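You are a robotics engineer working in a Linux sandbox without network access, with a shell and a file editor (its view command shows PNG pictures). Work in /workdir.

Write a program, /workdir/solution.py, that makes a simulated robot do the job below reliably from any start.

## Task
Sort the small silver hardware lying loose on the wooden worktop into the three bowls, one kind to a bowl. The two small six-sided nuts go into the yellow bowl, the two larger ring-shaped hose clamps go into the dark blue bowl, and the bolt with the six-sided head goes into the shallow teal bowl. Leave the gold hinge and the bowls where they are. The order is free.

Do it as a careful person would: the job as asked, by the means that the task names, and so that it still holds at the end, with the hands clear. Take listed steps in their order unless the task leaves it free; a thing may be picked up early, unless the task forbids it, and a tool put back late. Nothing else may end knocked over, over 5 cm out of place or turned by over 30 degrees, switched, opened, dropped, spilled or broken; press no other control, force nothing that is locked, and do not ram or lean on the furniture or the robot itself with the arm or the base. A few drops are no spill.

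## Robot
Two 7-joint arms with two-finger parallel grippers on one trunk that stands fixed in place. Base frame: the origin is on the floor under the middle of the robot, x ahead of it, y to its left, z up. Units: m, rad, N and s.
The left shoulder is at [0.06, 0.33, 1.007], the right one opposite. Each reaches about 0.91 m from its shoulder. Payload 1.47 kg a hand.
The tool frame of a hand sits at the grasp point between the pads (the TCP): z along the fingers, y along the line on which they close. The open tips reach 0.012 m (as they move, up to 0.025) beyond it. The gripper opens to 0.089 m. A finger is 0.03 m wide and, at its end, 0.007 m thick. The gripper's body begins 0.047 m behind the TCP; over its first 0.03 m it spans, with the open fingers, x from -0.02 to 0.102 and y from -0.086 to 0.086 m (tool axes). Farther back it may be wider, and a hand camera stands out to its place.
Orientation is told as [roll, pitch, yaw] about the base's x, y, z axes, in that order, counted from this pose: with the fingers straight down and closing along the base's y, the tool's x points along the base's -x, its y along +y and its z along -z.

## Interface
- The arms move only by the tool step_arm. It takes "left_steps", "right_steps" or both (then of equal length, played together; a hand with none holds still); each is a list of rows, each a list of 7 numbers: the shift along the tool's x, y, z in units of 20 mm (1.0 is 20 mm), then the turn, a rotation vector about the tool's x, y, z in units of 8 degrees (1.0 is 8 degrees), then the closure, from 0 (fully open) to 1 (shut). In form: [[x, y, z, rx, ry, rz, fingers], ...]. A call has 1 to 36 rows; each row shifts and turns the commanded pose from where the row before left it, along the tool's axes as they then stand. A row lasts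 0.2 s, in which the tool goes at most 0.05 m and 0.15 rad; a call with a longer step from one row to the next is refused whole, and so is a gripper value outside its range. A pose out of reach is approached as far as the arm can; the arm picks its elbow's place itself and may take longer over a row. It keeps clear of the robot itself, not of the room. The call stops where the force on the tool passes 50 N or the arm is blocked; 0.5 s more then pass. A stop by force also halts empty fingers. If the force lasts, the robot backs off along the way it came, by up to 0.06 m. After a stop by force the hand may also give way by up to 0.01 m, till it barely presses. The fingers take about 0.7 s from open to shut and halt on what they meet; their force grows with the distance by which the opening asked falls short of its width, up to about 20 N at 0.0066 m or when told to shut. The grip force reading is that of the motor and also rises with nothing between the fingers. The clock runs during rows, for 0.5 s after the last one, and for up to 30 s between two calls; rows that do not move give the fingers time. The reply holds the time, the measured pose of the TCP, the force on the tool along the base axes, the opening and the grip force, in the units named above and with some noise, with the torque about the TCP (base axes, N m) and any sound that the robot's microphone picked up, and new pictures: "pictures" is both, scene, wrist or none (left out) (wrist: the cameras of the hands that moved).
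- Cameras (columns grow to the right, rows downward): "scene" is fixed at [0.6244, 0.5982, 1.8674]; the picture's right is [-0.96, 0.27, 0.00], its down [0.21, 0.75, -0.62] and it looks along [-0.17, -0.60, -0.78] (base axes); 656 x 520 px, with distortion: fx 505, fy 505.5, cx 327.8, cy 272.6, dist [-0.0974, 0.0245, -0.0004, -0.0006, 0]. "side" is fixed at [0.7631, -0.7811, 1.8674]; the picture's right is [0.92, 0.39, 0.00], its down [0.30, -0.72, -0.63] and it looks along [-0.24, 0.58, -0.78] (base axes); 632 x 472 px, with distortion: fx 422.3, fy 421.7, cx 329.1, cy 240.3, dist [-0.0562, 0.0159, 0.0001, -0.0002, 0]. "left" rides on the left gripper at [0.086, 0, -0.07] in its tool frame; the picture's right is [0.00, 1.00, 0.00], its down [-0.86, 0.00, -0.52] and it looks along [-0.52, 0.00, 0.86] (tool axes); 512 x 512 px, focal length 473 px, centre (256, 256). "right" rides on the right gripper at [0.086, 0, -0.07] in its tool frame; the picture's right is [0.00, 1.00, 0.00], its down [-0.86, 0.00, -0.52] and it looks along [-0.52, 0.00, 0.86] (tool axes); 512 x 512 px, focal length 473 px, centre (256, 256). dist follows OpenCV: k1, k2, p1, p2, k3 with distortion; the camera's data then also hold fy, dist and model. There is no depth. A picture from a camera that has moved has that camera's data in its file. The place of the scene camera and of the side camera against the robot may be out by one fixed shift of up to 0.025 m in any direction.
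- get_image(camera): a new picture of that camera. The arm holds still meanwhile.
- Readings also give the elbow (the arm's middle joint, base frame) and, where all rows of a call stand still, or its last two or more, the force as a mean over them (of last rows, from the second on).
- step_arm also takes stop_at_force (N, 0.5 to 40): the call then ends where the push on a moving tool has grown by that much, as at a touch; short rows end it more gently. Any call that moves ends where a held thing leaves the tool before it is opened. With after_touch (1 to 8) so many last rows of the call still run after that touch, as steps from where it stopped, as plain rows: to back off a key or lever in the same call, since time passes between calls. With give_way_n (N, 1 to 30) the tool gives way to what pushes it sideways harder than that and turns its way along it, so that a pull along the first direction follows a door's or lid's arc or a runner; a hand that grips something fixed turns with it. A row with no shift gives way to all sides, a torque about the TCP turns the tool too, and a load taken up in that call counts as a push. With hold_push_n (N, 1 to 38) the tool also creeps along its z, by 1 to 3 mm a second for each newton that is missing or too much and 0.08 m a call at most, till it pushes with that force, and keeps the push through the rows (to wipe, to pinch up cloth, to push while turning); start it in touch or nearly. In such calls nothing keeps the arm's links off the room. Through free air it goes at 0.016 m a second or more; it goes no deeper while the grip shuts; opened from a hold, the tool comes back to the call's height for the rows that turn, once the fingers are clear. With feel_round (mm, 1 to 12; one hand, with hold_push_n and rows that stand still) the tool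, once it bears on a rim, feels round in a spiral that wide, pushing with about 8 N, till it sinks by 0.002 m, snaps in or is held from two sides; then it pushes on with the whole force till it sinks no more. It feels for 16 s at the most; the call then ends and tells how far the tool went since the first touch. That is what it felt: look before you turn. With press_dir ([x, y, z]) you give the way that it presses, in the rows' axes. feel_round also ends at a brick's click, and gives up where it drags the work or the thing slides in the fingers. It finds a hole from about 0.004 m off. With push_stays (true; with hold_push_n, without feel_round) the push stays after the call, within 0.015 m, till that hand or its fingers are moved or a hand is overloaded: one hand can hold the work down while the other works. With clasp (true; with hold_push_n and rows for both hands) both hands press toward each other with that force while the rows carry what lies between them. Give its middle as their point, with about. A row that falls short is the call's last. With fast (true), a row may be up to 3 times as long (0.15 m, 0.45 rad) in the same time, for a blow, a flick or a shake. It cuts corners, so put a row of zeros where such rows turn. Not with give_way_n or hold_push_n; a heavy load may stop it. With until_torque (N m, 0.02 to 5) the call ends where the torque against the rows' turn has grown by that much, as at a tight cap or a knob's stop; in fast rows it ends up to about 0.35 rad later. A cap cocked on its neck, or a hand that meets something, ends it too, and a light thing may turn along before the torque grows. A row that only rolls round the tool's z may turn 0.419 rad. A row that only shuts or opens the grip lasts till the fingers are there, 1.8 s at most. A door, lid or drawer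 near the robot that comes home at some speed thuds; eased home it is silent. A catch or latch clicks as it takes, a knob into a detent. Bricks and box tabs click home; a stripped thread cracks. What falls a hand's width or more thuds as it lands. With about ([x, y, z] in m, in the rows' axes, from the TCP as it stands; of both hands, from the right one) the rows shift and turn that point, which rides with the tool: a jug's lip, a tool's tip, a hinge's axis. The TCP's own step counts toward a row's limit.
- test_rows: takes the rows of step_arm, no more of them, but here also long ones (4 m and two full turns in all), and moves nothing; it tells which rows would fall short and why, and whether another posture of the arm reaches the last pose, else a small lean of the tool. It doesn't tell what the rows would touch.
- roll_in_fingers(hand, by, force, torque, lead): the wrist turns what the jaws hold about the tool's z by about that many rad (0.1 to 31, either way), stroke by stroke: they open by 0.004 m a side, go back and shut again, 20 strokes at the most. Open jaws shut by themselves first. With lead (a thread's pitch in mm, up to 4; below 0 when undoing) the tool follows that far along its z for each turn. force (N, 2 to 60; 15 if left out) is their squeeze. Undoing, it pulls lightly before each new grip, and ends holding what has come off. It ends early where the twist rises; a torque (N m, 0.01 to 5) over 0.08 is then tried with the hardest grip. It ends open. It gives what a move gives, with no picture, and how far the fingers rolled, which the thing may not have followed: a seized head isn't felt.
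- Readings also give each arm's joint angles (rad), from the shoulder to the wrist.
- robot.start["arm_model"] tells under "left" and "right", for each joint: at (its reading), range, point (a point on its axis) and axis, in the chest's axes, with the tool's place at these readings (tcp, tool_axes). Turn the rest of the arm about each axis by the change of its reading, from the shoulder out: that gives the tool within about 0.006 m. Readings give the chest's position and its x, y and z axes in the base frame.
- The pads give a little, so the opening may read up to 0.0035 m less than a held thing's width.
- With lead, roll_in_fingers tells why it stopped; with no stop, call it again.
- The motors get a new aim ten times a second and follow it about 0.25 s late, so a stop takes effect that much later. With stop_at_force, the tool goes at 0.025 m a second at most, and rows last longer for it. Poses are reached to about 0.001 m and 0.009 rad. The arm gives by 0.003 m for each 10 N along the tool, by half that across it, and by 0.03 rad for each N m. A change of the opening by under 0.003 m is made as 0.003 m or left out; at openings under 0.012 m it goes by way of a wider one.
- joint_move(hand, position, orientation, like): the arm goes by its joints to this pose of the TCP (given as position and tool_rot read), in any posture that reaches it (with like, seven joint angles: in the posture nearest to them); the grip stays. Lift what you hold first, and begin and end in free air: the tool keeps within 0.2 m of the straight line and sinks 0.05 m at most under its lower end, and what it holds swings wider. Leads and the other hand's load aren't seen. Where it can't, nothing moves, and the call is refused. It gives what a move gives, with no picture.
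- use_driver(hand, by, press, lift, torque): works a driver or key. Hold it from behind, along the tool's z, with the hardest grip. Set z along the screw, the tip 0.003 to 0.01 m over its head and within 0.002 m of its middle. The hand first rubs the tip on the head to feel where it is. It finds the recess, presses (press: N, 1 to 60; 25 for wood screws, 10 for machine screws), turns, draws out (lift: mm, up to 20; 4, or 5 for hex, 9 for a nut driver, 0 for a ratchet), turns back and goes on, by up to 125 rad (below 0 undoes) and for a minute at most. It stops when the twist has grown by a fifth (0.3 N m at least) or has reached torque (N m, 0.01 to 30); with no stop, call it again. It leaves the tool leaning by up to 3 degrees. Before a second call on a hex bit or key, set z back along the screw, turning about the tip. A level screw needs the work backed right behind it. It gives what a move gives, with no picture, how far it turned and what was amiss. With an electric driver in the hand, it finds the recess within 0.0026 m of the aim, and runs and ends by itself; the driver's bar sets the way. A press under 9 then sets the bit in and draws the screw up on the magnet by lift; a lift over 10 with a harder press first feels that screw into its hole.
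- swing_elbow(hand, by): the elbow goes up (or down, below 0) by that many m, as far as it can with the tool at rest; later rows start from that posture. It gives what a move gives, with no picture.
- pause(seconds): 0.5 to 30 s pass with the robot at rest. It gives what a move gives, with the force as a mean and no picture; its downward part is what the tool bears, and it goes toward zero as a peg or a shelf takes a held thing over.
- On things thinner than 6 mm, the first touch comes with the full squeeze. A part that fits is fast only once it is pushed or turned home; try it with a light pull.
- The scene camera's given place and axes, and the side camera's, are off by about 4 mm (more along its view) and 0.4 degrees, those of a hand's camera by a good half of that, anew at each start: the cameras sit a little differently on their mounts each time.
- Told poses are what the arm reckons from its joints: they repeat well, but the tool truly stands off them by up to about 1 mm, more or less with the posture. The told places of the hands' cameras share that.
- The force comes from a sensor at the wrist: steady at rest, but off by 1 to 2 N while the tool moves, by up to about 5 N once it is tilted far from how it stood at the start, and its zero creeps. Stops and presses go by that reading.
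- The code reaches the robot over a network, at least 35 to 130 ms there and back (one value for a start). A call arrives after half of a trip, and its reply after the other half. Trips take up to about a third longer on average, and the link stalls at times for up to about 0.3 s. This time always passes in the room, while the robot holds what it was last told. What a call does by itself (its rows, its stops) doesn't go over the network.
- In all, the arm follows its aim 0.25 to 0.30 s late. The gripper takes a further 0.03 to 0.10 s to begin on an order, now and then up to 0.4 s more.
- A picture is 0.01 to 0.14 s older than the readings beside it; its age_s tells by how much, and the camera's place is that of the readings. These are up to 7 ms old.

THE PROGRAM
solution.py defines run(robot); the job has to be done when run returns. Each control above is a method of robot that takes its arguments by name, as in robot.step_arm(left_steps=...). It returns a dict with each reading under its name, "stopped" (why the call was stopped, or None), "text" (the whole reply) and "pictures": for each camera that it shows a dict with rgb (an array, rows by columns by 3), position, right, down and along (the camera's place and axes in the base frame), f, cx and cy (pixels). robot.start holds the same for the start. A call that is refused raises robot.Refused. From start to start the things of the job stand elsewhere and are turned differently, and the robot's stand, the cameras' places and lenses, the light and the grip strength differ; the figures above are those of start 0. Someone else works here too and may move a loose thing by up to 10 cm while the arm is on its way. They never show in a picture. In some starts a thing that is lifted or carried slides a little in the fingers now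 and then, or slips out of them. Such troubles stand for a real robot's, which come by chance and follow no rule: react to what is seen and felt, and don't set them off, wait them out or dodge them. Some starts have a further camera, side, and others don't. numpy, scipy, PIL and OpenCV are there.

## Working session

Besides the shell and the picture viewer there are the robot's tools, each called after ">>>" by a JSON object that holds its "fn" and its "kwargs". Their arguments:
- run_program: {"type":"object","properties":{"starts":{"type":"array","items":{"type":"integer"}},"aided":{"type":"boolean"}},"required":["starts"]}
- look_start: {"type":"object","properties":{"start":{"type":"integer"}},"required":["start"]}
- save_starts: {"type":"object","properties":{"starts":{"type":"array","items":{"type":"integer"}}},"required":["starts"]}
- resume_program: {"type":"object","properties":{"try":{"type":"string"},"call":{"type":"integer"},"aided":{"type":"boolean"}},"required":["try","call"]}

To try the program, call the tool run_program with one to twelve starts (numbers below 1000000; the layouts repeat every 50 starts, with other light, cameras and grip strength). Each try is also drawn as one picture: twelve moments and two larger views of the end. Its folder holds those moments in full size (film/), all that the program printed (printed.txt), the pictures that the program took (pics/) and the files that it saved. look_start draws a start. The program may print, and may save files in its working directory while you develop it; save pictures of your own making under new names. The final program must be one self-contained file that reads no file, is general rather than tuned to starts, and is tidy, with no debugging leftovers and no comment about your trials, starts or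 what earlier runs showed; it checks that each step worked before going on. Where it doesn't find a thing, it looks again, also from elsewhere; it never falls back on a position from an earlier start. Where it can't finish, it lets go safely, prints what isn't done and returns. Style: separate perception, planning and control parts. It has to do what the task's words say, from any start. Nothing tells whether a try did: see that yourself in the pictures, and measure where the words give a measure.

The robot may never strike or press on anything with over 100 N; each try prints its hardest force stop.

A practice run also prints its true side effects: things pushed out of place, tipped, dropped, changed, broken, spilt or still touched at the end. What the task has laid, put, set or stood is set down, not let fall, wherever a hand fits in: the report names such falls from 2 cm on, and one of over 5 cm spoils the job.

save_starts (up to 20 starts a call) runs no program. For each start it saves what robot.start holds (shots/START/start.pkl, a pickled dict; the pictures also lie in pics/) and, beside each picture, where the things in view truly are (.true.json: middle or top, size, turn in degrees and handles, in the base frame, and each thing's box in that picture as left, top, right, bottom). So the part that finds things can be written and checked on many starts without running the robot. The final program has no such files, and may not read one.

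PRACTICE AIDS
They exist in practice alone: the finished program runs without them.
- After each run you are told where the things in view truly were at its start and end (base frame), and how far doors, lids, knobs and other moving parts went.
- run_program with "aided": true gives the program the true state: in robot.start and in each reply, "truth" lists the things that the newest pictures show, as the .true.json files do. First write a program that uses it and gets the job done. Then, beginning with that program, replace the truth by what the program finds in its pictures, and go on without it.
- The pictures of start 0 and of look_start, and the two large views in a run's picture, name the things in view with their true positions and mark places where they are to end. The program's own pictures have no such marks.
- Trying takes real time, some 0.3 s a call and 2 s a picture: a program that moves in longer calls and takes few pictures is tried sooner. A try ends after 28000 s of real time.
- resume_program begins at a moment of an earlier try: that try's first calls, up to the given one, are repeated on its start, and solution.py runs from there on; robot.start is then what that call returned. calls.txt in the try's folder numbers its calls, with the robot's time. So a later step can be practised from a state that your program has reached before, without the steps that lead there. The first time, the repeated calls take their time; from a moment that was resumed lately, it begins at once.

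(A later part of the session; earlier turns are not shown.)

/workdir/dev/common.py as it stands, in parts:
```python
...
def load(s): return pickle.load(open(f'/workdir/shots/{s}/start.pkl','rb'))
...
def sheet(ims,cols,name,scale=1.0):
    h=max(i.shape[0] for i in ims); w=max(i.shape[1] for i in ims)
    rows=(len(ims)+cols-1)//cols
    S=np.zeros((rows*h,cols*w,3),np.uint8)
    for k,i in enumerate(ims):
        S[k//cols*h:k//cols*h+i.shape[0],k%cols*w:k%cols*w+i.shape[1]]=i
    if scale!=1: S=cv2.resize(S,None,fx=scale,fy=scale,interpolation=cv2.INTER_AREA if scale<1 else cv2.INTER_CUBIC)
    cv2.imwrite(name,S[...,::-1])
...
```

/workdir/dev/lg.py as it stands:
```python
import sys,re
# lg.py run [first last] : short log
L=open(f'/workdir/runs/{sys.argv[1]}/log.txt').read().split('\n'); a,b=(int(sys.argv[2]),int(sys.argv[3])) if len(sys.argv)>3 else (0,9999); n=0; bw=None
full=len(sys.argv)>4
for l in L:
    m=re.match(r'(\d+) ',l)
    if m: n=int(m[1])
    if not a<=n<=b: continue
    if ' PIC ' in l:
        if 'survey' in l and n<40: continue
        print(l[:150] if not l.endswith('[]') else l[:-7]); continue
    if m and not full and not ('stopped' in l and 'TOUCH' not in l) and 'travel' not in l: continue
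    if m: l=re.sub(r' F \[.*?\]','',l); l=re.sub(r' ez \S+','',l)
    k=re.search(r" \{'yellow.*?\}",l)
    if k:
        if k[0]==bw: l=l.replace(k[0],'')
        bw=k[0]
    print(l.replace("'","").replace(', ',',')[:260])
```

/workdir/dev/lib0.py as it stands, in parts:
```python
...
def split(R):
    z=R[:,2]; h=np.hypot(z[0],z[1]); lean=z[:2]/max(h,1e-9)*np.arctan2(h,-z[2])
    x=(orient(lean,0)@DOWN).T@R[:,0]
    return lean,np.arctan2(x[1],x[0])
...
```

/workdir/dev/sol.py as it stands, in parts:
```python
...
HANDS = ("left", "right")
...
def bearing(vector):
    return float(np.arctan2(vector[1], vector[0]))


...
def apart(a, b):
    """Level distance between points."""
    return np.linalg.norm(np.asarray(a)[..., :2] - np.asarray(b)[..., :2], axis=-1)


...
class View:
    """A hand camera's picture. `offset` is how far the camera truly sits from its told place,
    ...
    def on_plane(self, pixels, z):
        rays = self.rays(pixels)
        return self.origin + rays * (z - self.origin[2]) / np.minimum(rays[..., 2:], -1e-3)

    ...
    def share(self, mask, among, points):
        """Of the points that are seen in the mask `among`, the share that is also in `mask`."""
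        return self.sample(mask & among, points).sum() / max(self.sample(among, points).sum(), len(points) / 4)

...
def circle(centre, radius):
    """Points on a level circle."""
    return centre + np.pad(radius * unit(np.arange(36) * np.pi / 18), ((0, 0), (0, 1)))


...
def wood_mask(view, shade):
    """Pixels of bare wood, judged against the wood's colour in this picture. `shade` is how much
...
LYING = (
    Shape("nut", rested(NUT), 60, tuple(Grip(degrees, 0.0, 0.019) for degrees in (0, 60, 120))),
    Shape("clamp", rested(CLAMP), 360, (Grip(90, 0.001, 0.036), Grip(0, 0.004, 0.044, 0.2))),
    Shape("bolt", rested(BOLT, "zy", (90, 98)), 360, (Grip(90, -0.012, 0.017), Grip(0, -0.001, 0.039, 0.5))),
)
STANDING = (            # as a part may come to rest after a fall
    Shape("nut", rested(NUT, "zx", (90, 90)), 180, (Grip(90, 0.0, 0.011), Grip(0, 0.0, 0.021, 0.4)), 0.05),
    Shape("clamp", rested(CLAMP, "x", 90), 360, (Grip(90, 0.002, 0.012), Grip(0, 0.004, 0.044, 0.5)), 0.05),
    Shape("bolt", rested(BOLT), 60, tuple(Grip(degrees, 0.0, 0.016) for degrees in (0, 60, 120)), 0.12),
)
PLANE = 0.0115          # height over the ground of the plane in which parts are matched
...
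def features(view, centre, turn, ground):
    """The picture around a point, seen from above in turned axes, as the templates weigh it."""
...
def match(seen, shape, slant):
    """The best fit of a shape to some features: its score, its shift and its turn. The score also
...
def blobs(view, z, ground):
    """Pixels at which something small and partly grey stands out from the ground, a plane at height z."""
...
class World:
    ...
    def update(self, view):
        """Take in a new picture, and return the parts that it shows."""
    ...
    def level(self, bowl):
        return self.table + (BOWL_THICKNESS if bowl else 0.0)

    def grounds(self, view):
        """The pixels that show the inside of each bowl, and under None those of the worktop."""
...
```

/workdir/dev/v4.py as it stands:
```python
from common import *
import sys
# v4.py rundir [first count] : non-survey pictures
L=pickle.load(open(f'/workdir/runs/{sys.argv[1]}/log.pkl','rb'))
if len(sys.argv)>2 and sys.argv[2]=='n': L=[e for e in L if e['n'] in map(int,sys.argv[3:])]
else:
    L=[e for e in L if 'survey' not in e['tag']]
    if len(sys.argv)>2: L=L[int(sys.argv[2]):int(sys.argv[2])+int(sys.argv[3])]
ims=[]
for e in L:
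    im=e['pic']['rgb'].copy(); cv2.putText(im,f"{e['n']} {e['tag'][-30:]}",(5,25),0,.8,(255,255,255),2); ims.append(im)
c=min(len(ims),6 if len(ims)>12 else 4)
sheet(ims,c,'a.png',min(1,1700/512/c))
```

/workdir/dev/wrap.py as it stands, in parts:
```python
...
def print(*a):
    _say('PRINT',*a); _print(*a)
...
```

```bash
cd /workdir/dev; python lg.py 010_start4 | grep -n -E "bowl|pan|PRINT|CHOOSE|yellow:" | cut -c1-240 | head -50
```

```text
1:   SURVEY 12.4 0.9393 0.378 {yellow: [0.499,0.119],blue: [0.497,-0.136],teal: [0.759,-0.02]} [(nut0,[0.4389,0.3407],202,0.91,None),(nut0,[0.5341,-0.5375],60,0.8,None),(clamp1,[0.7399,0.1509],60,0.8,None),(clamp1,[0.4463,-0.3526],-35,0.74,
2:   CHOOSE 5.0 (right,[(nut0,[0.5341,-0.5375],60,0.8,None)],yellow)
19:   CHOOSE 5.7 (right,[(clamp1,[0.4463,-0.3526],-35,0.74,None)],blue)
21:55 line_up/sight PIC [('bowl', [0.532, -0.21, 0.975], -74.0, 0)]
34:   SEEN 0.6 [] {yellow: [0.499,0.119],blue: [0.531,-0.209],teal: [0.759,-0.02]}
44:   CHOOSE 4.8 (right,[(bolt2,[0.6634,-0.4551],-101,0.65,None)],teal)
61:   CHOOSE 4.6 (left,[(nut0,[0.4389,0.3407],202,0.91,None)],yellow)
79:   CHOOSE 5.2 (left,[(clamp1,[0.7399,0.1509],60,0.8,None)],blue)
91:PRINT Mishap: the part slipped out of the left hand.
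92:   CHOOSE 4.5 (left,[(clamp1,[0.7399,0.1467],407,0.71,None)],blue)
160:PRINT Mishap: there is no good place for the clamp.
161:   CHOOSE 2.4 (left,[(clamp1,[0.4326,-0.0604],404,0.64,None)],blue)
229:PRINT Mishap: there is no good place for the clamp.
230:   CHOOSE 3.5 (right,[(clamp1,[0.4316,-0.0582],403,0.61,None)],blue)
270:   CHOOSE 0.0 None
271:298 612.9 check_bowls/look_at/travel r 16 p [0.4796,0.0992,1.1369] w 0.0888 q [0.5,0.0,0.3,1.7,-0.0,0.9,0.0] 
272:299 check_bowls/look_at PIC [('hinge', [0.79, 0.24, 0.945], -60.0, 0)]
274:300 617.4 check_bowls/look_at/travel r 15 p [0.5023,-0.2166,1.1366] w 0.0888 q [0.2,-0.4,0.0,2.2,0.0,0.9,-0.0] 
275:301 check_bowls/look_at
277:302 621.7 check_bowls/look_at/travel r 14 p [0.7344,-0.0319,1.1359] w 0.0888 q [0.3,0.6,0.1,0.9,-0.1,1.2,0.0] 
278:303 check_bowls/look_at PIC [('hinge', [0.79, 0.24, 0.945], -60.0, 0)]
283:   CHOOSE 0.0 None
284:PRINT Done: all parts lie in their bowls.
```

```bash
cd /workdir/dev; python lg.py 010_start6 140 400 | cut -c1-220 | head -90
```

```text
140 put/set_down PIC [('clamp', [0.57, -0.144, 0.951], 72.0, 4)]
   NOT SHOWN blue
142 304.9 put/look_at/travel r 13 p [0.545,-0.1548,1.1969] w 0.0352 q [0.0,-0.2,0.3,1.8,0.1,1.1,-0.1] 
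143 put/look_at PIC [('clamp', [0.552, -0.152, 1.174], 20.0, 3)]
   SEEN 0.6 [(bolt2,[0.6956,-0.2642],218,0.6,None)] {yellow: [0.581,0.164],blue: [0.561,-0.178],teal: [0.861,-0.009]}
144 308.8 put_back/travel r 11 p [0.6421,-0.0374,1.0527] w 0.0352 q [0.2,0.4,0.4,1.4,-0.2,1.1,0.1] 
   TOUCH 0.0031
150 320.5 look_at/travel r 8 p [0.6192,-0.0494,1.196] w 0.0889 q [0.2,0.2,0.4,1.4,-0.1,1.1,0.1] 
151 look_at PIC [('clamp', [0.657, -0.03, 0.946], 27.0, 0)]
   SEEN 1.4 [(clamp1,[0.6547,-0.0324],27,0.74,None),(nut3,[0.6192,0.1461],224,0.21,yellow)]
PRINT Mishap: there is no good place for the clamp.
   CHOOSE 6.5 (right,[(clamp1,[0.6547,-0.0324],27,0.74,None)],blue)
152 331.3 line_up/travel r 8 p [0.6562,-0.0321,1.0493] w 0.0539 q [0.3,0.7,0.3,0.8,-0.2,1.6,0.1] 
153 line_up/sight PIC [('hinge', [0.89, 0.252, 0.945], -60.0, 0)]
   SEEN 0.3 [(clamp1,[0.6545,-0.0329],28,0.8,None)]
156 line_up/sight
   SEEN 0.6 [(clamp1,[0.6535,-0.0329],27,0.79,None)]
   GRASP 1.1 {at: [0.6554,-0.0324,0.9647],lean: [0.0,0.0],spin: 0.49,op: 0.054,cost: 0.01}
   TOUCH 0.0009
   RELEASE 1.9 {at: [0.5689,-0.1488,0.9702],lean: [0.02,0.07],spin: 1.25,op: 0.05,cost: 0.79}
162 349.4 put/travel r 9 p [0.5855,-0.1271,1.064] w 0.0 q [-0.0,0.3,0.4,1.5,-0.1,1.4,-0.7] stopped in row 7 (right hand): the held thing left the tool; the commanded pose is now the measured one
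163 353.4 look_at/travel r 12 p [0.5624,-0.1364,1.1969] w 0.0889 q [-0.0,-0.2,0.4,1.7,0.1,1.1,-0.1] 
164 look_at PIC [('clamp', [0.592, -0.054, 0.946], -85.0, 180)]
   SEEN 0.9 [(clamp1,[0.5858,-0.2015],-44,0.63,blue),(bolt2,[0.6978,-0.2662],218,0.51,None),(clamp1,[0.5925,-0.0514],279,0.49,None)]
PRINT Mishap: the part slipped out of the right hand.
   CHOOSE 6.3 (right,[(bolt2,[0.6978,-0.2662],218,0.51,None)],teal)
165 364.3 line_up/travel r 12 p [0.7105,-0.2576,1.0511] w 0.0352 q [-0.0,0.7,0.3,0.8,-0.2,1.6,-0.3] 
166 line_up/sight
   SEEN 1.3 [(bolt2,[0.6982,-0.2662],-138,0.73,None)]
169 line_up/sight
   SEEN 0.3 [(bolt2,[0.6979,-0.2663],-140,0.67,None)]
   GRASP 1.9 {at: [0.7079,-0.2577,0.9665],lean: [-0.06,-0.04],spin: 0.53,op: 0.035,cost: 0.77}
   TOUCH 0.001
   RELEASE 0.2 {at: [0.8524,-0.0114,0.9824],lean: [0.7,0.28],spin: 0.38,op: 0.031,cost: 0.84}
175 382.3 put/travel r 13 p [0.8199,-0.0239,1.054] w 0.0161 q [0.3,0.8,0.2,1.0,-0.3,0.6,0.1] 
176 put PIC [('bolt', [0.824, -0.022, 1.034], -158.0, 47), ('hinge', [0.89, 0.252, 0.945], -60.0, 0)]
   SEEN 0.2 []
   RELEASE 0.2 {at: [0.8524,-0.0114,0.9824],lean: [0.7,0.28],spin: 0.38,op: 0.031,cost: 0.84}
   TOUCH 0.0014
180 put/set_down PIC [('bolt', [0.858, -0.009, 0.964], -159.0, 47)]
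185 put PIC [('bolt', [0.855, -0.01, 0.953], -157.0, 1)]
   SEEN 0.2 [(bolt2,[0.8545,-0.0112],205,0.8,teal)]
   CHOOSE 3.5 (right,[(clamp1,[0.5925,-0.0514],279,0.49,None)],blue)
186 405.2 line_up/travel r 25 p [0.5894,-0.0349,1.0521] w 0.0537 q [0.7,0.7,-0.1,0.9,-0.2,1.7,2.0] 
187 line_up/sight
   SEEN 0.4 [(clamp1,[0.5921,-0.0515],275,0.72,None)]
190 line_up/sight
   SEEN 0.5 [(clamp1,[0.5923,-0.0504],276,0.35,None)]
   GRASP 1.5 {at: [0.5919,-0.0497,0.9681],lean: [0.03,-0.3],spin: -1.48,op: 0.054,cost: 0.79}
   TOUCH 0.0011
195 418.9 pick r 6 p [0.5903,-0.0361,1.0512] w 0.0 q [0.7,0.7,-0.2,0.8,-0.2,1.8,2.0] stopped in row 6 (right hand): the held thing left the tool; the commanded pose is now the measured one
196 424.8 look_at/travel r 25 p [0.5685,-0.0487,1.1965] w 0.0889 q [0.5,0.0,0.0,1.6,0.0,1.1,-0.0] 
197 look_at PIC [('clamp', [0.627, -0.027, 0.958], -139.0, 90)]
   SEEN 1.2 [(nut0,[0.5567,0.1387],133,0.67,yellow),(nut0,[0.6149,0.1536],131,0.5,yellow),(clamp4,[0.6296,-0.0257],220,0.45,None)]
PRINT Mishap: the part slipped out of the right hand.
   CHOOSE 0.2 (right,[(clamp4,[0.6296,-0.0257],220,0.45,None)],blue)
198 429.3 line_up/travel r 8 p [0.6277,-0.0268,1.0513] w 0.0297 q [0.5,0.7,0.1,0.8,-0.0,1.6,-0.2] 
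199 line_up/sight PIC [('hinge', [0.89, 0.252, 0.945], -60.0, 0)]
   SEEN 0.5 [(clamp4,[0.6259,-0.0294],40,0.45,None)]
202 line_up/sight
   SEEN 0.7 [(clamp4,[0.6267,-0.0296],42,0.4,None)]
   GRASP 1.3 {at: [0.6275,-0.0281,0.9654],lean: [0.0,0.0],spin: 0.69,op: 0.03,cost: 0.02}
   TOUCH 0.001
   RELEASE 0.1 {at: [0.529,-0.1866,0.9694],lean: [0.0,0.0],spin: 0.3,op: 0.026,cost: 0.07}
208 445.8 put/travel r 10 p [0.5295,-0.1868,1.055] w 0.0121 q [0.3,0.0,-0.0,1.7,-0.0,1.4,0.0] 
209 put PIC [('clamp', [0.53, -0.186, 1.047], -163.0, 91)]
   SEEN 0.6 [(clamp1,[0.5855,-0.2011],-46,0.62,blue)]
   RELEASE 0.1 {at: [0.529,-0.1866,0.9694],lean: [0.0,0.0],spin: 0.3,op: 0.026,cost: 0.09}
   TOUCH 0.0005
213 put/set_down PIC [('clamp', [0.529, -0.186, 0.962], -163.0, 90)]
218 put
   SEEN 0.7 [(clamp1,[0.5858,-0.2012],-45,0.6,blue)]
   CHOOSE 0.0 None
219 464.9 check_bowls/take_turn/rest/travel r 18 p [0.4191,-0.5001,1.2699] w 0.0605 q [0.0,-0.4,-0.3,1.6,-0.1,1.6,0.1] 
221 471.0 check_bowls/look_at/travel l 18 p [0.5533,0.1717,1.1369] w 0.0889 q [0.1,-0.2,0.2,2.0,0.1,0.9,-0.0] 
222 check_bowls/look_at PIC [('hinge', [0.89, 0.252, 0.945], -60.0, 0)]
   SEEN 0.6 [(nut0,[0.555,0.1407],-106,0.83,yellow),(nut0,[0.6127,0.1559],14,0.82,yellow)]
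223 476.1 check_bowls/take_turn/rest/travel l 18 p [0.4205,0.5008,1.2686] w 0.0889 q [-0.2,-0.3,-0.2,1.6,-0.1,1.6,0.1] 
224 480.7 check_bowls/look_at/travel r 17 p [0.5343,-0.1862,1.1362] w 0.0884 q [-0.0,-0.3,0.3,2.1,0.1,0.9,-0.1] 
225 check_bowls/look_at
   SEEN 0.7 [(clamp1,[0.5861,-0.2015],-45,0.61,blue)]
226 485.6 check_bowls/look_at/travel r 15 p [0.7997,-0.035,1.1279] w 0.0884 q [0.2,0.8,0.3,0.8,-0.3,0.9,0.1] 
227 check_bowls/look_at PIC [('hinge', [0.89, 0.252, 0.945], -60.0, 0)]
   SEEN 0.5 [(bolt2,[0.8539,-0.0116],204,0.61,teal)]
228 492.4 survey/rest/travel r 27 p [0.4217,-0.5022,1.2687] w 0.0884 q [-0.4,-0.3,-0.0,1.6,-0.0,1.6,-0.0] 
246 survey PIC [('hinge', [0.89, 0.252, 0.945], -60.0, 0)]
255 survey PIC [('hinge', [0.89, 0.252, 0.945], -60.0, 0)]
   SURVEY 16.4 0.9395 0.478 {yellow: [0.581,0.163],blue: [0.561,-0.178],teal: [0.86,-0.009]} [(nut0,[0.5551,0.1408],-45,0.81,yellow),(nut0,[0.6137,0.1562],-46,0.67,yellow),(clamp1,[0.586,-0.2014],312,0.65,blue),(bolt2,[0
   CHOOSE 0.0 None
278 survey PIC [('hinge', [0.89, 0.252, 0.945], -60.0, 0)]
```

```bash
cd /workdir/dev; python lg.py 010_start7 95 118 full | cut -c1-240 | head -50;  python lg.py 010_start9 96 215 | cut -c1-200 | head -80
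```

```text
95 176.5 line_up/travel r 23 p [0.752,-0.3714,1.0509] w 0.054 q [-0.2,0.8,0.4,0.8,-0.2,1.5,-0.4] 
96 line_up/sight
   SEEN 0.3 [(clamp1,[0.7577,-0.3693],-159,0.88,None),(bolt2,[0.8344,-0.394],19,0.42,None)] {yellow: [0.633,0.148],blue: [0.614,-0.166],teal: [0.861,0.038]}
97 177.9 line_up r 1 p [0.7526,-0.3715,1.0495] w 0.054 q [-0.3,0.7,0.4,0.8,-0.2,1.4,-0.3] 
98 180.7 line_up/creep r 11 p [0.7538,-0.3711,0.9996] w 0.054 q [-0.2,0.9,0.4,0.6,-0.2,1.6,-0.3] 
99 line_up/sight PIC [('clamp', [0.676, -0.399, 0.946], -161.0, 0)]
   SEEN 0.5 [(clamp1,[0.6786,-0.3992],-159,0.48,None),(bolt2,[0.8345,-0.3935],20,0.32,None)]
100 182.6 line_up r 3 p [0.7532,-0.3707,1.0485] w 0.054 q [-0.2,0.8,0.4,0.8,-0.2,1.4,-0.3] 
101 184.1 line_up/travel r 3 p [0.7527,-0.3719,1.0513] w 0.054 q [-0.2,0.7,0.4,0.8,-0.2,1.4,-0.3] 
102 line_up/sight
   SEEN 0.5 [(clamp1,[0.6784,-0.399],-164,0.95,None),(bolt2,[0.8346,-0.3935],19,0.34,None)]
103 186.6 line_up/travel r 6 p [0.677,-0.3988,1.05] w 0.054 q [-0.3,0.6,0.3,1.0,-0.2,1.6,-0.3] 
104 line_up/sight
   SEEN 0.4 [(clamp1,[0.6784,-0.3984],-161,0.93,None)]
105 188.0 line_up r 1 p [0.6771,-0.3988,1.0482] w 0.054 q [-0.3,0.6,0.4,1.0,-0.2,1.6,-0.4] 
106 190.8 line_up/creep r 11 p [0.6774,-0.3985,0.9978] w 0.054 q [-0.4,0.6,0.4,1.2,-0.2,1.4,-0.3] 
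107 line_up/sight
   SEEN 0.2 [(clamp1,[0.6779,-0.3985],-160,0.93,None)]
   GRASP 2.4 {at: [0.6775,-0.3988,0.9641],lean: [0.0,0.0],spin: 0.34,op: 0.054,cost: 0.07}
108 193.2 pick/touch_down/creep r 7 p [0.6783,-0.3985,0.966] w 0.054 q [-0.4,0.6,0.4,1.3,-0.2,1.3,-0.3] 
109 195.3 pick/touch_down/creep r 13 p [0.6775,-0.3986,0.9618] w 0.054 q [-0.4,0.6,0.4,1.3,-0.2,1.3,-0.3] stopped in row 7 (right hand): TOUCH
   TOUCH 0.0012
110 196.1 pick r 1 p [0.6776,-0.3984,0.9651] w 0.054 q [-0.4,0.6,0.4,1.3,-0.2,1.3,-0.3] 
111 197.6 pick/set_fingers r 2 p [0.6775,-0.3992,0.9657] w 0.0352 q [-0.4,0.6,0.4,1.3,-0.2,1.3,-0.3] 
112 199.3 pick r 6 p [0.6778,-0.3977,1.0485] w 0.0052 q [-0.3,0.6,0.4,1.0,-0.2,1.6,-0.3] stopped in row 6 (right hand): the held thing left the tool; the commanded pose is now the measured one
113 201.9 put_back/travel r 8 p [0.6297,-0.4802,1.0495] w 0.0 q [-0.5,0.4,0.3,1.3,-0.1,1.5,0.1] 
PRINT Mishap: the part slipped out of the right hand.
114 204.2 look_at/travel r 8 p [0.6043,-0.4742,1.1958] w 0.0888 q [-0.5,-0.1,0.2,1.6,0.0,1.1,-0.0] 
115 look_at PIC [('clamp', [0.702, -0.392, 0.946], -155.0, 0)]
   SEEN 0.6 [(clamp1,[0.7045,-0.3923],203,0.55,None)]
PRINT Mishap: the right arm did not get there (stopped in row 6 (right hand): the held thing left the tool; the commanded pose is now the measured one).
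   CHOOSE 1.9 (right,[(clamp1,[0.7045,-0.3923],203,0.55,None)],blue)
116 210.3 line_up/travel r 12 p [0.705,-0.3926,1.0491] w 0.0536 q [-0.3,0.7,0.3,0.8,-0.2,1.6,-0.4] 
117 line_up/sight
   SEEN 0.2 [(clamp1,[0.7043,-0.3918],-156,0.91,None)]
118 211.4 line_up r 1 p [0.7036,-0.3919,1.049] w 0.0536 q [-0.3,0.7,0.3,0.8,-0.2,1.6,-0.4] 
96 202.2 take_turn/rest/travel l 30 p [0.4211,0.5002,1.2711] w 0.0604 q [-0.2,-0.3,-0.2,1.6,-0.1,1.6,0.1] 
97 206.0 line_up/travel r 15 p [0.5273,-0.2877,1.0524] w 0.0572 q [-0.2,-0.0,0.3,1.8,0.0,1.3,1.6] 
98 line_up/sight
   SEEN 1.4 [(bolt2,[0.5263,-0.2925],363,0.4,None)] {yellow: [0.482,0.079],blue: [0.483,-0.139],teal: [0.711,-0.03]}
101 line_up/sight
   SEEN 0.4 []
103 214.5 line_up/travel r 3 p [0.5259,-0.2923,1.0523] w 0.0572 q [-0.2,-0.0,0.3,1.8,0.0,1.3,1.6] 
104 line_up/sight
   SEEN 0.5 [(bolt2,[0.5266,-0.2923],359,0.45,None)]
   GRASP 2.7 {at: [0.5256,-0.2923,0.9669],lean: [0.0,-0.0],spin: -1.59,op: 0.057,cost: 0.7}
   TOUCH -0.0014
110 225.8 pick r 6 p [0.5252,-0.2918,1.031] w 0.0 q [-0.2,-0.0,0.3,1.9,0.0,1.3,1.7] stopped in row 5 (right hand): the held thing left the tool; the commanded pose is now the measured one
111 231.0 look_at/travel r 22 p [0.4998,-0.2943,1.1992] w 0.0888 q [0.0,-0.5,0.1,2.0,0.0,1.1,-0.0] 
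112 look_at PIC [('bolt', [0.528, -0.303, 0.947], -3.0, 89)]
   SEEN 1.1 [(clamp1,[0.5093,-0.1659],133,0.61,blue)]
PRINT Mishap: the part slipped out of the right hand.
   CHOOSE 4.6 (right,[(clamp1,[0.8312,-0.4105],342,0.58,None)],blue)
113 241.5 line_up/travel r 17 p [0.8118,-0.4033,1.0529] w 0.0536 q [-0.1,0.8,-0.0,0.8,-0.1,1.1,0.3] 
114 line_up/sight
   SEEN 0.4 [(clamp1,[0.8314,-0.4109],340,0.7,None)]
117 line_up/sight
   SEEN 0.3 [(clamp1,[0.8312,-0.4119],341,0.73,None)]
   GRASP 0.8 {at: [0.8297,-0.4103,0.971],lean: [0.35,-0.13],spin: -0.35,op: 0.054,cost: 0.41}
   TOUCH -0.0012
   RELEASE 4.7 {at: [0.455,-0.1286,0.9812],lean: [0.0,0.0],spin: 0.47,op: 0.05,cost: 0.78}
123 264.5 put/travel r 21 p [0.4554,-0.1281,1.0656] w 0.0352 q [0.2,-0.1,0.2,1.9,0.0,1.4,-0.0] 
124 put PIC [('clamp', [0.451, -0.131, 1.042], 27.0, 21)]
   SEEN 0.5 [(clamp1,[0.5091,-0.1639],131,0.6,blue)]
   RELEASE 3.6 {at: [0.455,-0.1286,0.9812],lean: [0.0,0.0],spin: 0.47,op: 0.05,cost: 0.85}
   TOUCH 0.0001
128 put/set_down PIC [('clamp', [0.45, -0.131, 0.958], 27.0, 22)]
   NOT SHOWN blue
130 280.0 put/look_at/travel r 8 p [0.4275,-0.1423,1.1985] w 0.0352 q [0.2,-0.6,0.2,2.1,0.1,1.1,-0.1] 
131 put/look_at PIC [('clamp', [0.433, -0.14, 1.175], 27.0, 5)]
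   SEEN 1.1 [(nut0,[0.4582,0.0532],134,0.62,yellow),(nut0,[0.5148,0.0691],81,0.55,yellow),(clamp1,[0.5095,-0.1643],138,0.36,blue)]
   RELEASE 3.4 {at: [0.455,-0.1286,0.9812],lean: [0.0,0.0],spin: 0.47,op: 0.05,cost: 0.78}
132 287.0 put/travel r 8 p [0.455,-0.1292,1.066] w 0.0352 q [0.2,-0.1,0.2,1.9,0.0,1.4,-0.0] 
133 put PIC [('clamp', [0.45, -0.132, 1.043], 27.0, 23)]
   SEEN 0.8 [(clamp1,[0.51,-0.1632],133,0.58,blue)]
   RELEASE 4.8 {at: [0.455,-0.1286,0.9812],lean: [0.0,0.0],spin: 0.47,op: 0.05,cost: 0.84}
   TOUCH 0.0034
137 put/set_down PIC [('clamp', [0.449, -0.132, 0.959], 27.0, 27)]
   NOT SHOWN blue
139 303.9 put/look_at/travel r 8 p [0.428,-0.1419,1.1985] w 0.0352 q [0.2,-0.6,0.2,2.1,0.1,1.1,-0.1] 
140 put/look_at PIC [('clamp', [0.433, -0.139, 1.173], 27.0, 1)]
   SEEN 0.9 [(nut0,[0.4584,0.0531],138,0.59,yellow),(nut0,[0.5148,0.0691],81,0.51,yellow),(clamp1,[0.5096,-0.1642],137,0.36,blue)]
   RELEASE 3.0 {at: [0.455,-0.1286,0.9812],lean: [0.0,0.0],spin: 0.47,op: 0.05,cost: 0.78}
141 310.2 put/travel r 8 p [0.4551,-0.1281,1.0658] w 0.0352 q [0.2,-0.1,0.2,1.9,0.0,1.4,-0.0] 
142 put PIC [('clamp', [0.449, -0.131, 1.041], 27.0, 27)]
   SEEN 0.3 [(clamp1,[0.5094,-0.1634],134,0.59,blue)]
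   RELEASE 3.5 {at: [0.455,-0.1286,0.9812],lean: [0.0,0.0],spin: 0.47,op: 0.05,cost: 0.84}
   TOUCH 0.0036
146 put/set_down PIC [('clamp', [0.449, -0.132, 0.959], 27.0, 27)]
151 put PIC [('clamp', [0.444, -0.134, 0.95], 27.0, 0)]
   SEEN 0.3 [(clamp1,[0.443,-0.1361],28,0.64,blue),(clamp1,[0.5105,-0.1626],136,0.44,blue)]
   CHOOSE 0.0 None
152 329.3 check_bowls/look_at/travel r 11 p [0.462,0.0588,1.1395] w 0.0888 q [0.4,-0.1,0.4,1.8,0.1,0.9,-0.0] 
153 check_bowls/look_at PIC [('hinge', [0.74, 0.23, 0.945], -60.0, 0)]
   SEEN 0.6 [(nut0,[0.4582,0.0536],-106,0.79,yellow),(nut0,[0.5141,0.07],-40,0.72,yellow)]
154 333.1 check_bowls/look_at/travel r 11 p [0.4564,-0.1508,1.1387] w 0.0888 q [0.2,-0.5,0.1,2.2,0.1,0.9,-0.1] 
155 check_bowls/look_at
   SEEN 0.8 [(clamp1,[0.5094,-0.1638],131,0.59,blue),(clamp1,[0.4426,-0.1366],387,0.5,blue)]
156 337.5 check_bowls/look_at/travel r 13 p [0.6858,-0.0408,1.1408] w 0.0888 q [0.3,0.4,0.2,1.2,-0.1,1.0,0.1] 
157 check_bowls/look_at PIC [('hinge', [0.74, 0.23, 0.945], -60.0, 0)]
   SEEN 0.4 []
158 343.6 survey/rest/travel r 24 p [0.4213,-0.5019,1.2695] w 0.0888 q [-0.2,-0.3,-0.2,1.6,-0.1,1.6,0.1] 
167 survey PIC [('hinge', [0.74, 0.23, 0.945], -60.0, 0)]
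173 survey PIC [('hinge', [0.74, 0.23, 0.945], -60.0, 0)]
   SURVEY 26.0 0.9398 0.382 {yellow: [0.482,0.079],blue: [0.483,-0.14],teal: [0.711,-0.03]} [(nut0,[0.4596,0.0533],194,0.79,yellow),(nut0,[0.5134,0.0684],143,0.73,yellow),(clamp1,[0.5105,-0.1642],131,
   CHOOSE 0.6 (right,[(bolt2,[0.5307,-0.2999],5,0.39,None)],teal)
197 414.1 line_up/travel r 22 p [0.5298,-0.2994,1.0495] w 0.0568 q [0.2,-0.0,-0.2,1.8,-0.0,1.3,-1.6] 
198 line_up/sight
   SEEN 0.3 [(bolt2,[0.5298,-0.3001],4,0.41,None)]
201 line_up/sight
   SEEN 0.3 [(bolt2,[0.5297,-0.3],5,0.4,None)]
   GRASP 0.8 {at: [0.5288,-0.3002,0.965],lean: [-0.0,0.0],spin: 1.64,op: 0.057,cost: 0.66}
   TOUCH 0.0005
   RELEASE 0.2 {at: [0.7107,-0.0349,0.9698],lean: [0.14,0.06],spin: 0.43,op: 0.053,cost: 0.15}
207 431.6 put/travel r 15 p [0.7037,-0.0372,1.0551] w 0.038 q [0.5,0.7,-0.1,0.8,0.1,1.4,-0.0] 
208 put PIC [('bolt', [0.705, -0.036, 1.037], -71.0, 102), ('hinge', [0.74, 0.23, 0.945], -60.0, 0)]
```

```bash
cd /workdir/dev; python v4.py 010_start6 n 218 225 143 164; cp a.png b.png; python v4.py 010_start9 n 98 101 112 198; python -c "
import cv2,numpy as np
cv2.imwrite('a.png',np.vstack([cv2.imread('b.png'),cv2.imread('a.png')]))"; cat v5.py; cat ev.py; cat mkset.py
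```

```text
from common import *
from sol import *
import sys,re,ast
def world_of(run):
    t=[l for l in open(f'/workdir/runs/{run}/log.txt') if 'SURVEY' in l][0]
    z,f=map(float,t.split()[2:4]); B=ast.literal_eval(t[t.index('{'):t.index('}')+1]); off=ast.literal_eval(t[t.rindex('[['):])
    return World(z,f,{c:np.array(b) for c,b in B.items()},np.zeros((0,3))),dict(zip(HANDS,map(np.array,off)))
if __name__=='__main__':
  ims=[]
  for a in sys.argv[1:]:
    run,n=a.split(':'); W,off=world_of(run)
    e=[e for e in pickle.load(open(f'/workdir/runs/{run}/log.pkl','rb')) if e['n']==int(n)][0]
    v=View(e['pic'],off[e['cam']],e['state'][e['cam']+'_width']); G=W.grounds(v); im=v.rgb.copy(); o=im//3
    for b,g in G.items():
        pl=g&(colour_mask(v,b) if b else wood_mask(v,1.0)); o[g]=im[g]; o[pl,1]=255
        for p in blobs(v,W.level(b),g):
            cv2.circle(im,tuple(map(int,p)),4,(255,0,0),-1); q=identify(v,p,W.level(b),g); print(a,b,p.round(),q.shape.kind,SHAPES.index(q.shape),round(q.score,2),q.at.round(3))
    ims+=[im,o]
  sheet(ims,4,'a.png',.8)
from common import *
import sol
from sol import *
SHAPES=LYING+STANDING
import sys,multiprocessing as mp,time
cv2.setNumThreads(1)
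KIND={'hex nut':0,'hose clamp':1,'hex bolt':2}
class Fake:
    def __init__(s,r): s.r=r; s.origin=r['origin']; s.focal=r['focal']; s.log=None
    def crop(s,a,g): k=(161-len(g))//2; return a[k:161-k,k:161-k]
    def sample(s,m,g): return s.crop(np.unpackbits(s.r['valid'])[:161*161].reshape(161,161)>0,g)
    def from_above(s,im,g): return s.crop(s.r['log'].astype(np.float32),g).copy()
def label(r):
    t=r['t']
    if not t: return -1
    k=KIND[t['name']]; h=t['centre'][2]-r['z']
    if k==0 and 10<t['tilt']<80: return -2
    return k+3*int(h>(0.008,0.012,0.014)[k])
def prep():
    R=[]; rng=np.random.default_rng(0)
    for f in sorted(glob.glob('set/*.pkl')):
        for r in pickle.load(open(f,'rb')):
            r['label']=label(r)
            if r['label']==-2 or (r['label']>=0 and not r['full']) or (r['label']==-1 and r['old'][1]<.12): continue
            if r['label']in(0,1,2) and r['old'][1]>.6 and rng.random()<.75: continue
            r['slant']=0.15*round(apart(r['c'],r['origin'])/(r['origin'][2]-r['c'][2])/.15)
            R.append(r)
    R.sort(key=lambda r:r['slant']); pickle.dump(R,open('set.pkl','wb')); print(len(R))
def one(i):
    r=R[i]; seen=features(Fake(r),r['c'],r['az'],None); o=[]
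    for sh in SHAPES:
        s,d,y=match(seen,sh,apart(r['c'],r['origin'])/(r['origin'][2]-r['c'][2])); o.append((float(s),r['c']+turned(d,r['az']),y+r['az']))
    return o
def cls(r):
    d=np.linalg.norm(r['c']-r['origin']); return 'bowl' if r['bowl'] else 'far' if d>.27 else 'near'
def report(R,O):
    pc=lambda a,q=(0,5,50):np.round(np.percentile(a,q),2) if len(a) else '-'
    K=[s.kind for s in SHAPES]
    for c in ('far','near','bowl'):
        for l in range(len(SHAPES)):
            Q=[(r,o) for r,o in zip(R,O) if cls(r)==c and r['label']==l and not (r['run']=='009_start0' and r['n']>=32)]
            if not Q: continue
            def tc(r): return np.array(r['t']['centre'][:2])-(.0045*unit(np.radians(r['t']['yaw'])) if l in(1,4) else 0)
            print(c,l,len(Q),'old',pc([r['old'][1] for r,o in Q]),'own',pc([o[l][0] for r,o in Q]),'vs other',pc([o[l][0]-max(x[0] for j,x in enumerate(o) if j!=l) for r,o in Q]),
              'pos',pc([1000*apart(o[l][1],tc(r)) for r,o in Q],(50,95,100)).round(1),'yaw',pc([abs(np.degrees(wrap(o[l][2]-np.radians(r['t']['yaw']),np.radians(SHAPES[l].period)))) for r,o in Q],(50,95,100)).round() if l!=3 else '')
        Q=[(r,o) for r,o in zip(R,O) if cls(r)==c and r['label']==-1]
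        print(c,'false',len(Q),'old',pc([r['old'][1] for r,o in Q],(95,100)),*[pc([o[l][0] for r,o in Q],(95,100)) for l in range(len(SHAPES))])
if __name__=='__main__':
    if sys.argv[1:]==['prep']: prep(); sys.exit()
    R=pickle.load(open('set.pkl','rb'))
    for a in sys.argv[1:] or ['{}']:
        t=time.time()
        with mp.Pool(2) as p: O=p.map(one,range(len(R)),40)
        print('==',a,round(time.time()-t)); report(R,O)
    pickle.dump(O,open('O.pkl','wb'))
# dataset of proposal patches, aligned with the view direction
from common import *
from old_sol import *
import sys,ast,multiprocessing as mp
cv2.setNumThreads(1)
KIND={'hex nut':'nut','hose clamp':'clamp','hex bolt':'bolt'}
def source(run):
    D=pickle.load(open(f'/workdir/runs/{run}/log.pkl','rb'))
    if isinstance(D,dict): L=[dict(e,truth=D['things'],n=i) for i,e in enumerate(D['log'])]
    else: L=[e for e in D if e['n']>=0]
    if run.startswith('009'):
        off={'right':camera_offset([e['pic'] for e in L if e['state']['right_width']>.088],.0888)}; W=World(.94,.38,{},None)
    else:
        S=[e for e in L if 'survey' in e['tag']]
        off={h:camera_offset([e['pic'] for e in S if e['cam']==h],.0888) for h in HANDS}
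        V=[View(e['pic'],off[e['cam']],.0888) for e in S]
        W=World(.94,front_edge(V,.94),{c:fit_bowl(bowl_outline(V,c),c,.94,100) for c in WALL},None)
    return L,off,W
def one(run):
    L,off,W=source(run); R=[]
    for e in L:
        TP=[t for t in e['truth'] if t['name'] in KIND]
        held=e['tag'].endswith(('put','set_down')) and e['state'][e['cam']+'_width']<.05
        v=View(e['pic'],off[e['cam']],e['state'][e['cam']+'_width'],held); wood=wood_mask(v,1.0)
        for bowl,ground in W.grounds(v).items():
            z=W.level(bowl)
            for px in blobs(v,z,ground):
                place=v.on_plane(px,z+.008)
                ok=apart(place,W.bowls[bowl])<WALL[bowl][1][0] if bowl else v.share(wood,ground,circle(place,.04))>.65
                if not ok or apart(place,v.origin)>1.3*(v.origin[2]-z): continue
                old=identify(v,px,z,ground)
                t=min(TP,key=lambda t:apart(t['centre'],place)); t=t if apart(t['centre'],place)<.035 and t['centre'][2]<.965 else None
                c=v.on_plane(px,z+.0115); az=bearing(c-v.origin); st=np.arange(-80,81)*GRAIN
                g=level_grid(st,st,0); g=c+g@Rotation.from_euler('z',az).as_matrix().T
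                R.append(dict(run=run,n=e['n'],tag=e['tag'],bowl=bowl,c=c,az=az,origin=v.origin,focal=v.focal,z=z,t=t,old=(old.shape.kind,float(old.score),old.at,old.yaw),
                    full=bool(t and v.sample(ground,circle(np.array(t['centre']),.02)).all()),rgb=v.from_above(v.rgb,g),valid=np.packbits(v.sample(ground,g)),log=v.from_above(v.log,g).astype(np.float16)))
    pickle.dump(R,open(f'/workdir/dev/set/{run}.pkl','wb')); return len(R)
if __name__=='__main__':
    os.makedirs('set',exist_ok=True)
    runs=[os.path.basename(p) for a in sys.argv[1:] for p in sorted(glob.glob(f'/workdir/runs/{a}'))]
    print(mp.Pool(2).map(one,runs,1))
```

View /workdir/dev/a.png

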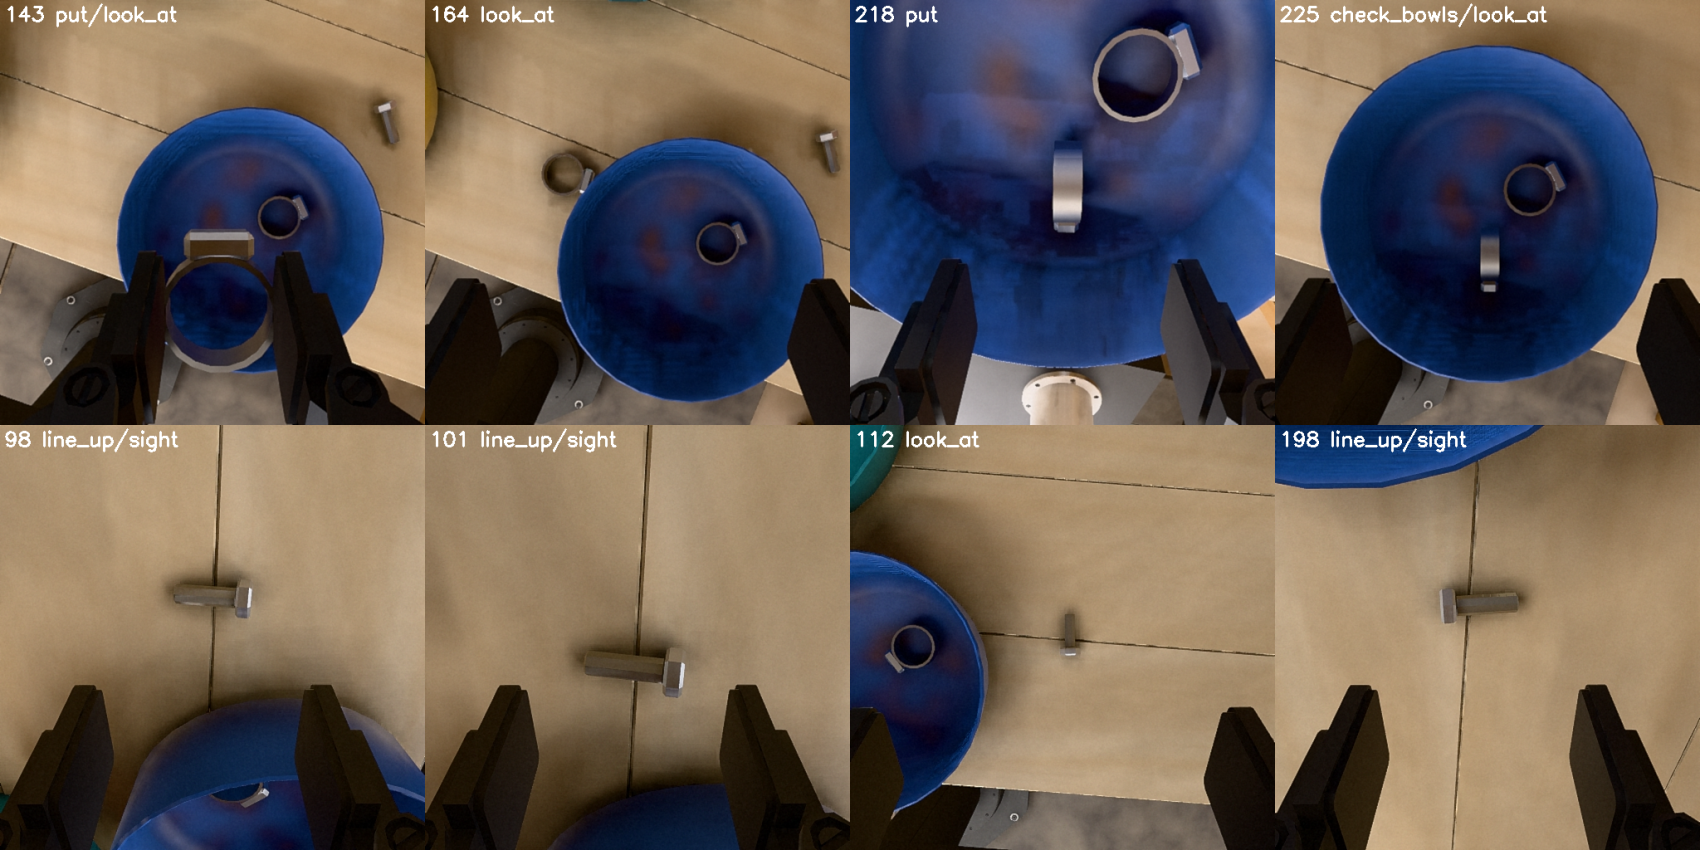

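```bash
cd /workdir/dev; cat > v5.py <<'E'
from common import *
from sol import *
import sys,re,ast
SHAPES=LYING+STANDING
def world_of(run):
    t=[l for l in open(f'/workdir/runs/{run}/log.txt') if 'SURVEY' in l][0]
    z,f=map(float,t.split()[2:4]); B=ast.literal_eval(t[t.index('{'):t.index('}')+1]); off=ast.literal_eval(t[t.rindex('[['):])
    return World(z,f,{c:np.array(b) for c,b in B.items()},np.zeros((0,3))),dict(zip(HANDS,map(np.array,off)))
if __name__=='__main__':
  ims=[]
  for a in sys.argv[1:]:
    run,n=a.split(':'); W,off=world_of(run)
    e=[e for e in pickle.load(open(f'/workdir/runs/{run}/log.pkl','rb')) if e['n']==int(n)][0]
    v=View(e['pic'],off[e['cam']],e['state'][e['cam']+'_width']); W.update(v); G=W.grounds(v); im=v.rgb.copy(); F=[]
    for b,g in G.items():
        for p in blobs(v,W.level(b),g):
            cv2.circle(im,tuple(map(int,p)),4,(255,0,0),-1)
            c=v.on_plane(p,W.level(b)+PLANE); turn=bearing(c-v.origin); sl=apart(c,v.origin)/(v.origin[2]-c[2]); seen=features(v,c,turn,g)
            print(a,b,p.round(),c.round(3),[round(float(match(seen,s,sl)[0]),2) for s in SHAPES],'wood',round(v.share(wood_mask(v,1.),g,circle(c,.04)),2))
            F.append(np.dstack([np.clip(seen[...,0],0,1),np.hypot(seen[...,1],seen[...,2]),seen[...,3]]))
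    f=np.zeros((512,512,3),np.uint8)
    for i,x in enumerate(F[:4]): f[i//2*256:i//2*256+256,i%2*256:i%2*256+256]=cv2.resize((x*255).astype(np.uint8),(256,256))
    ims+=[im,f]
  sheet(ims,4,'a.png',.8)
E
python v5.py 010_start6:218 010_start6:225 010_start9:98 010_start9:101 010_start9:112 010_start10:122
```

```text
010_start6:218 blue [393. 257.] [ 0.53  -0.247  0.955] [-0.15, -0.22, -0.31, -0.1, -0.21, -0.19] wood 0.0
010_start6:218 blue [353. 109.] [ 0.581 -0.206  0.955] [-0.3, 0.59, -0.04, -0.25, -0.1, -0.3] wood 0.0
010_start6:218 blue [260. 273.] [ 0.505 -0.195  0.955] [-0.16, -0.24, 0.03, -0.14, 0.16, -0.25] wood 0.0
010_start6:218 blue [189. 109.] [ 0.563 -0.15   0.955] [-0.13, -0.3, -0.29, -0.26, -0.22, -0.28] wood 0.0
010_start6:218 blue [116. 241.] [ 0.502 -0.134  0.955] [-0.16, -0.1, -0.14, -0.18, -0.11, -0.21] wood 0.0
010_start6:218 blue [ 51. 148.] [ 0.534 -0.104  0.955] [-0.17, -0.23, -0.2, -0.14, -0.23, -0.17] wood 0.0
010_start6:218 blue [56. 49.] [ 0.569 -0.103  0.955] [-0.15, -0.21, -0.16, -0.13, -0.15, -0.18] wood 0.0
010_start6:225 blue [355. 345.] [ 0.527 -0.251  0.955] [-0.06, -0.16, -0.19, -0.01, -0.13, -0.06] wood 0.0
010_start6:225 blue [360. 102.] [ 0.667 -0.209  0.955] [-0.04, -0.29, -0.1, -0.15, -0.1, -0.03] wood 0.0
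010_start6:225 blue [310. 245.] [ 0.577 -0.206  0.955] [-0.2, 0.6, -0.1, -0.09, -0.24, -0.26] wood 0.0
010_start6:225 blue [255. 357.] [ 0.501 -0.195  0.955] [-0.26, -0.24, -0.18, -0.09, -0.07, -0.24] wood 0.0
010_start6:225 blue [255. 156.] [ 0.618 -0.159  0.955] [-0.16, -0.19, -0.22, -0.15, -0.13, -0.14] wood 0.0
010_start6:225 blue [214. 249.] [ 0.558 -0.152  0.955] [-0.14, -0.13, -0.19, -0.12, -0.19, -0.13] wood 0.03
010_start6:225 blue [159. 328.] [ 0.501 -0.134  0.955] [-0.17, -0.07, -0.07, -0.15, -0.02, -0.17] wood 0.0
010_start6:225 blue [153. 176.] [ 0.589 -0.104  0.955] [-0.22, -0.1, -0.13, -0.15, -0.12, -0.24] wood 0.0
010_start9:98 None [260. 203.] [ 0.524 -0.295  0.953] [-0.08, -0.11, 0.4, -0.11, -0.09, -0.23] wood 1.0
010_start9:98 None [307. 327.] [ 0.501 -0.235  0.953] [-0.1, -0.15, 0.01, -0.05, -0.11, -0.24] wood 0.89
010_start9:98 None [483. 378.] [ 0.412 -0.205  0.953] [-0.17, 0.02, 0.12, 0.07, 0.12, 0.02] wood 0.44
010_start9:98 None [171. 380.] [ 0.564 -0.2    0.953] [-0.16, -0.23, -0.09, -0.08, -0.0, -0.16] wood 0.7
010_start9:98 blue [293. 454.] [ 0.501 -0.15   0.957] [-0.18, -0.03, 0.08, -0.16, -0.25, -0.17] wood 0.0
010_start9:98 blue [206. 489.] [ 0.548 -0.118  0.957] [-0.02, -0.14, -0.0, 0.03, -0.04, -0.01] wood 0.0
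010_start9:101 None [256. 284.] [ 0.524 -0.298  0.953] [-0.13, -0.03, 0.29, -0.13, -0.13, -0.31] wood 1.0
010_start9:101 None [173. 461.] [ 0.552 -0.215  0.953] [-0.18, -0.23, -0.07, -0.06, -0.16, -0.22] wood 0.78
010_start9:112 None [265. 260.] [ 0.525 -0.301  0.953] [-0.07, 0.04, 0.2, -0.14, -0.05, -0.06] wood 1.0
010_start9:112 None [64. 32.] [ 0.677 -0.145  0.953] [-0.13, -0.15, -0.02, -0.03, -0.14, -0.17] wood 1.0
010_start9:112 None [ 28. 123.] [ 0.61  -0.123  0.953] [-0.02, -0.14, 0.05, -0.07, -0.0, -0.05] wood 0.92
010_start9:112 blue [ 88. 373.] [ 0.433 -0.179  0.957] [-0.28, -0.16, -0.26, -0.26, -0.2, -0.24] wood 0.0
010_start9:112 blue [ 57. 266.] [ 0.509 -0.152  0.957] [-0.23, 0.62, -0.11, -0.06, -0.21, -0.2] wood 0.0
010_start9:112 blue [ 18. 209.] [ 0.547 -0.121  0.957] [0.03, -0.06, -0.07, 0.04, -0.04, -0.06] wood 0.0
010_start10:122 None [343. 487.] [0.67  0.091 0.952] [-0.09, -0.2, -0.04, -0.04, -0.07, -0.05] wood 0.58
010_start10:122 None [239. 479.] [0.633 0.115 0.952] [-0.16, -0.07, 0.08, -0.03, -0.09, -0.29] wood 0.62
010_start10:122 None [493. 383.] [0.74  0.124 0.952] [0.06, 0.0, 0.07, 0.04, 0.05, 0.03] wood 0.33
```

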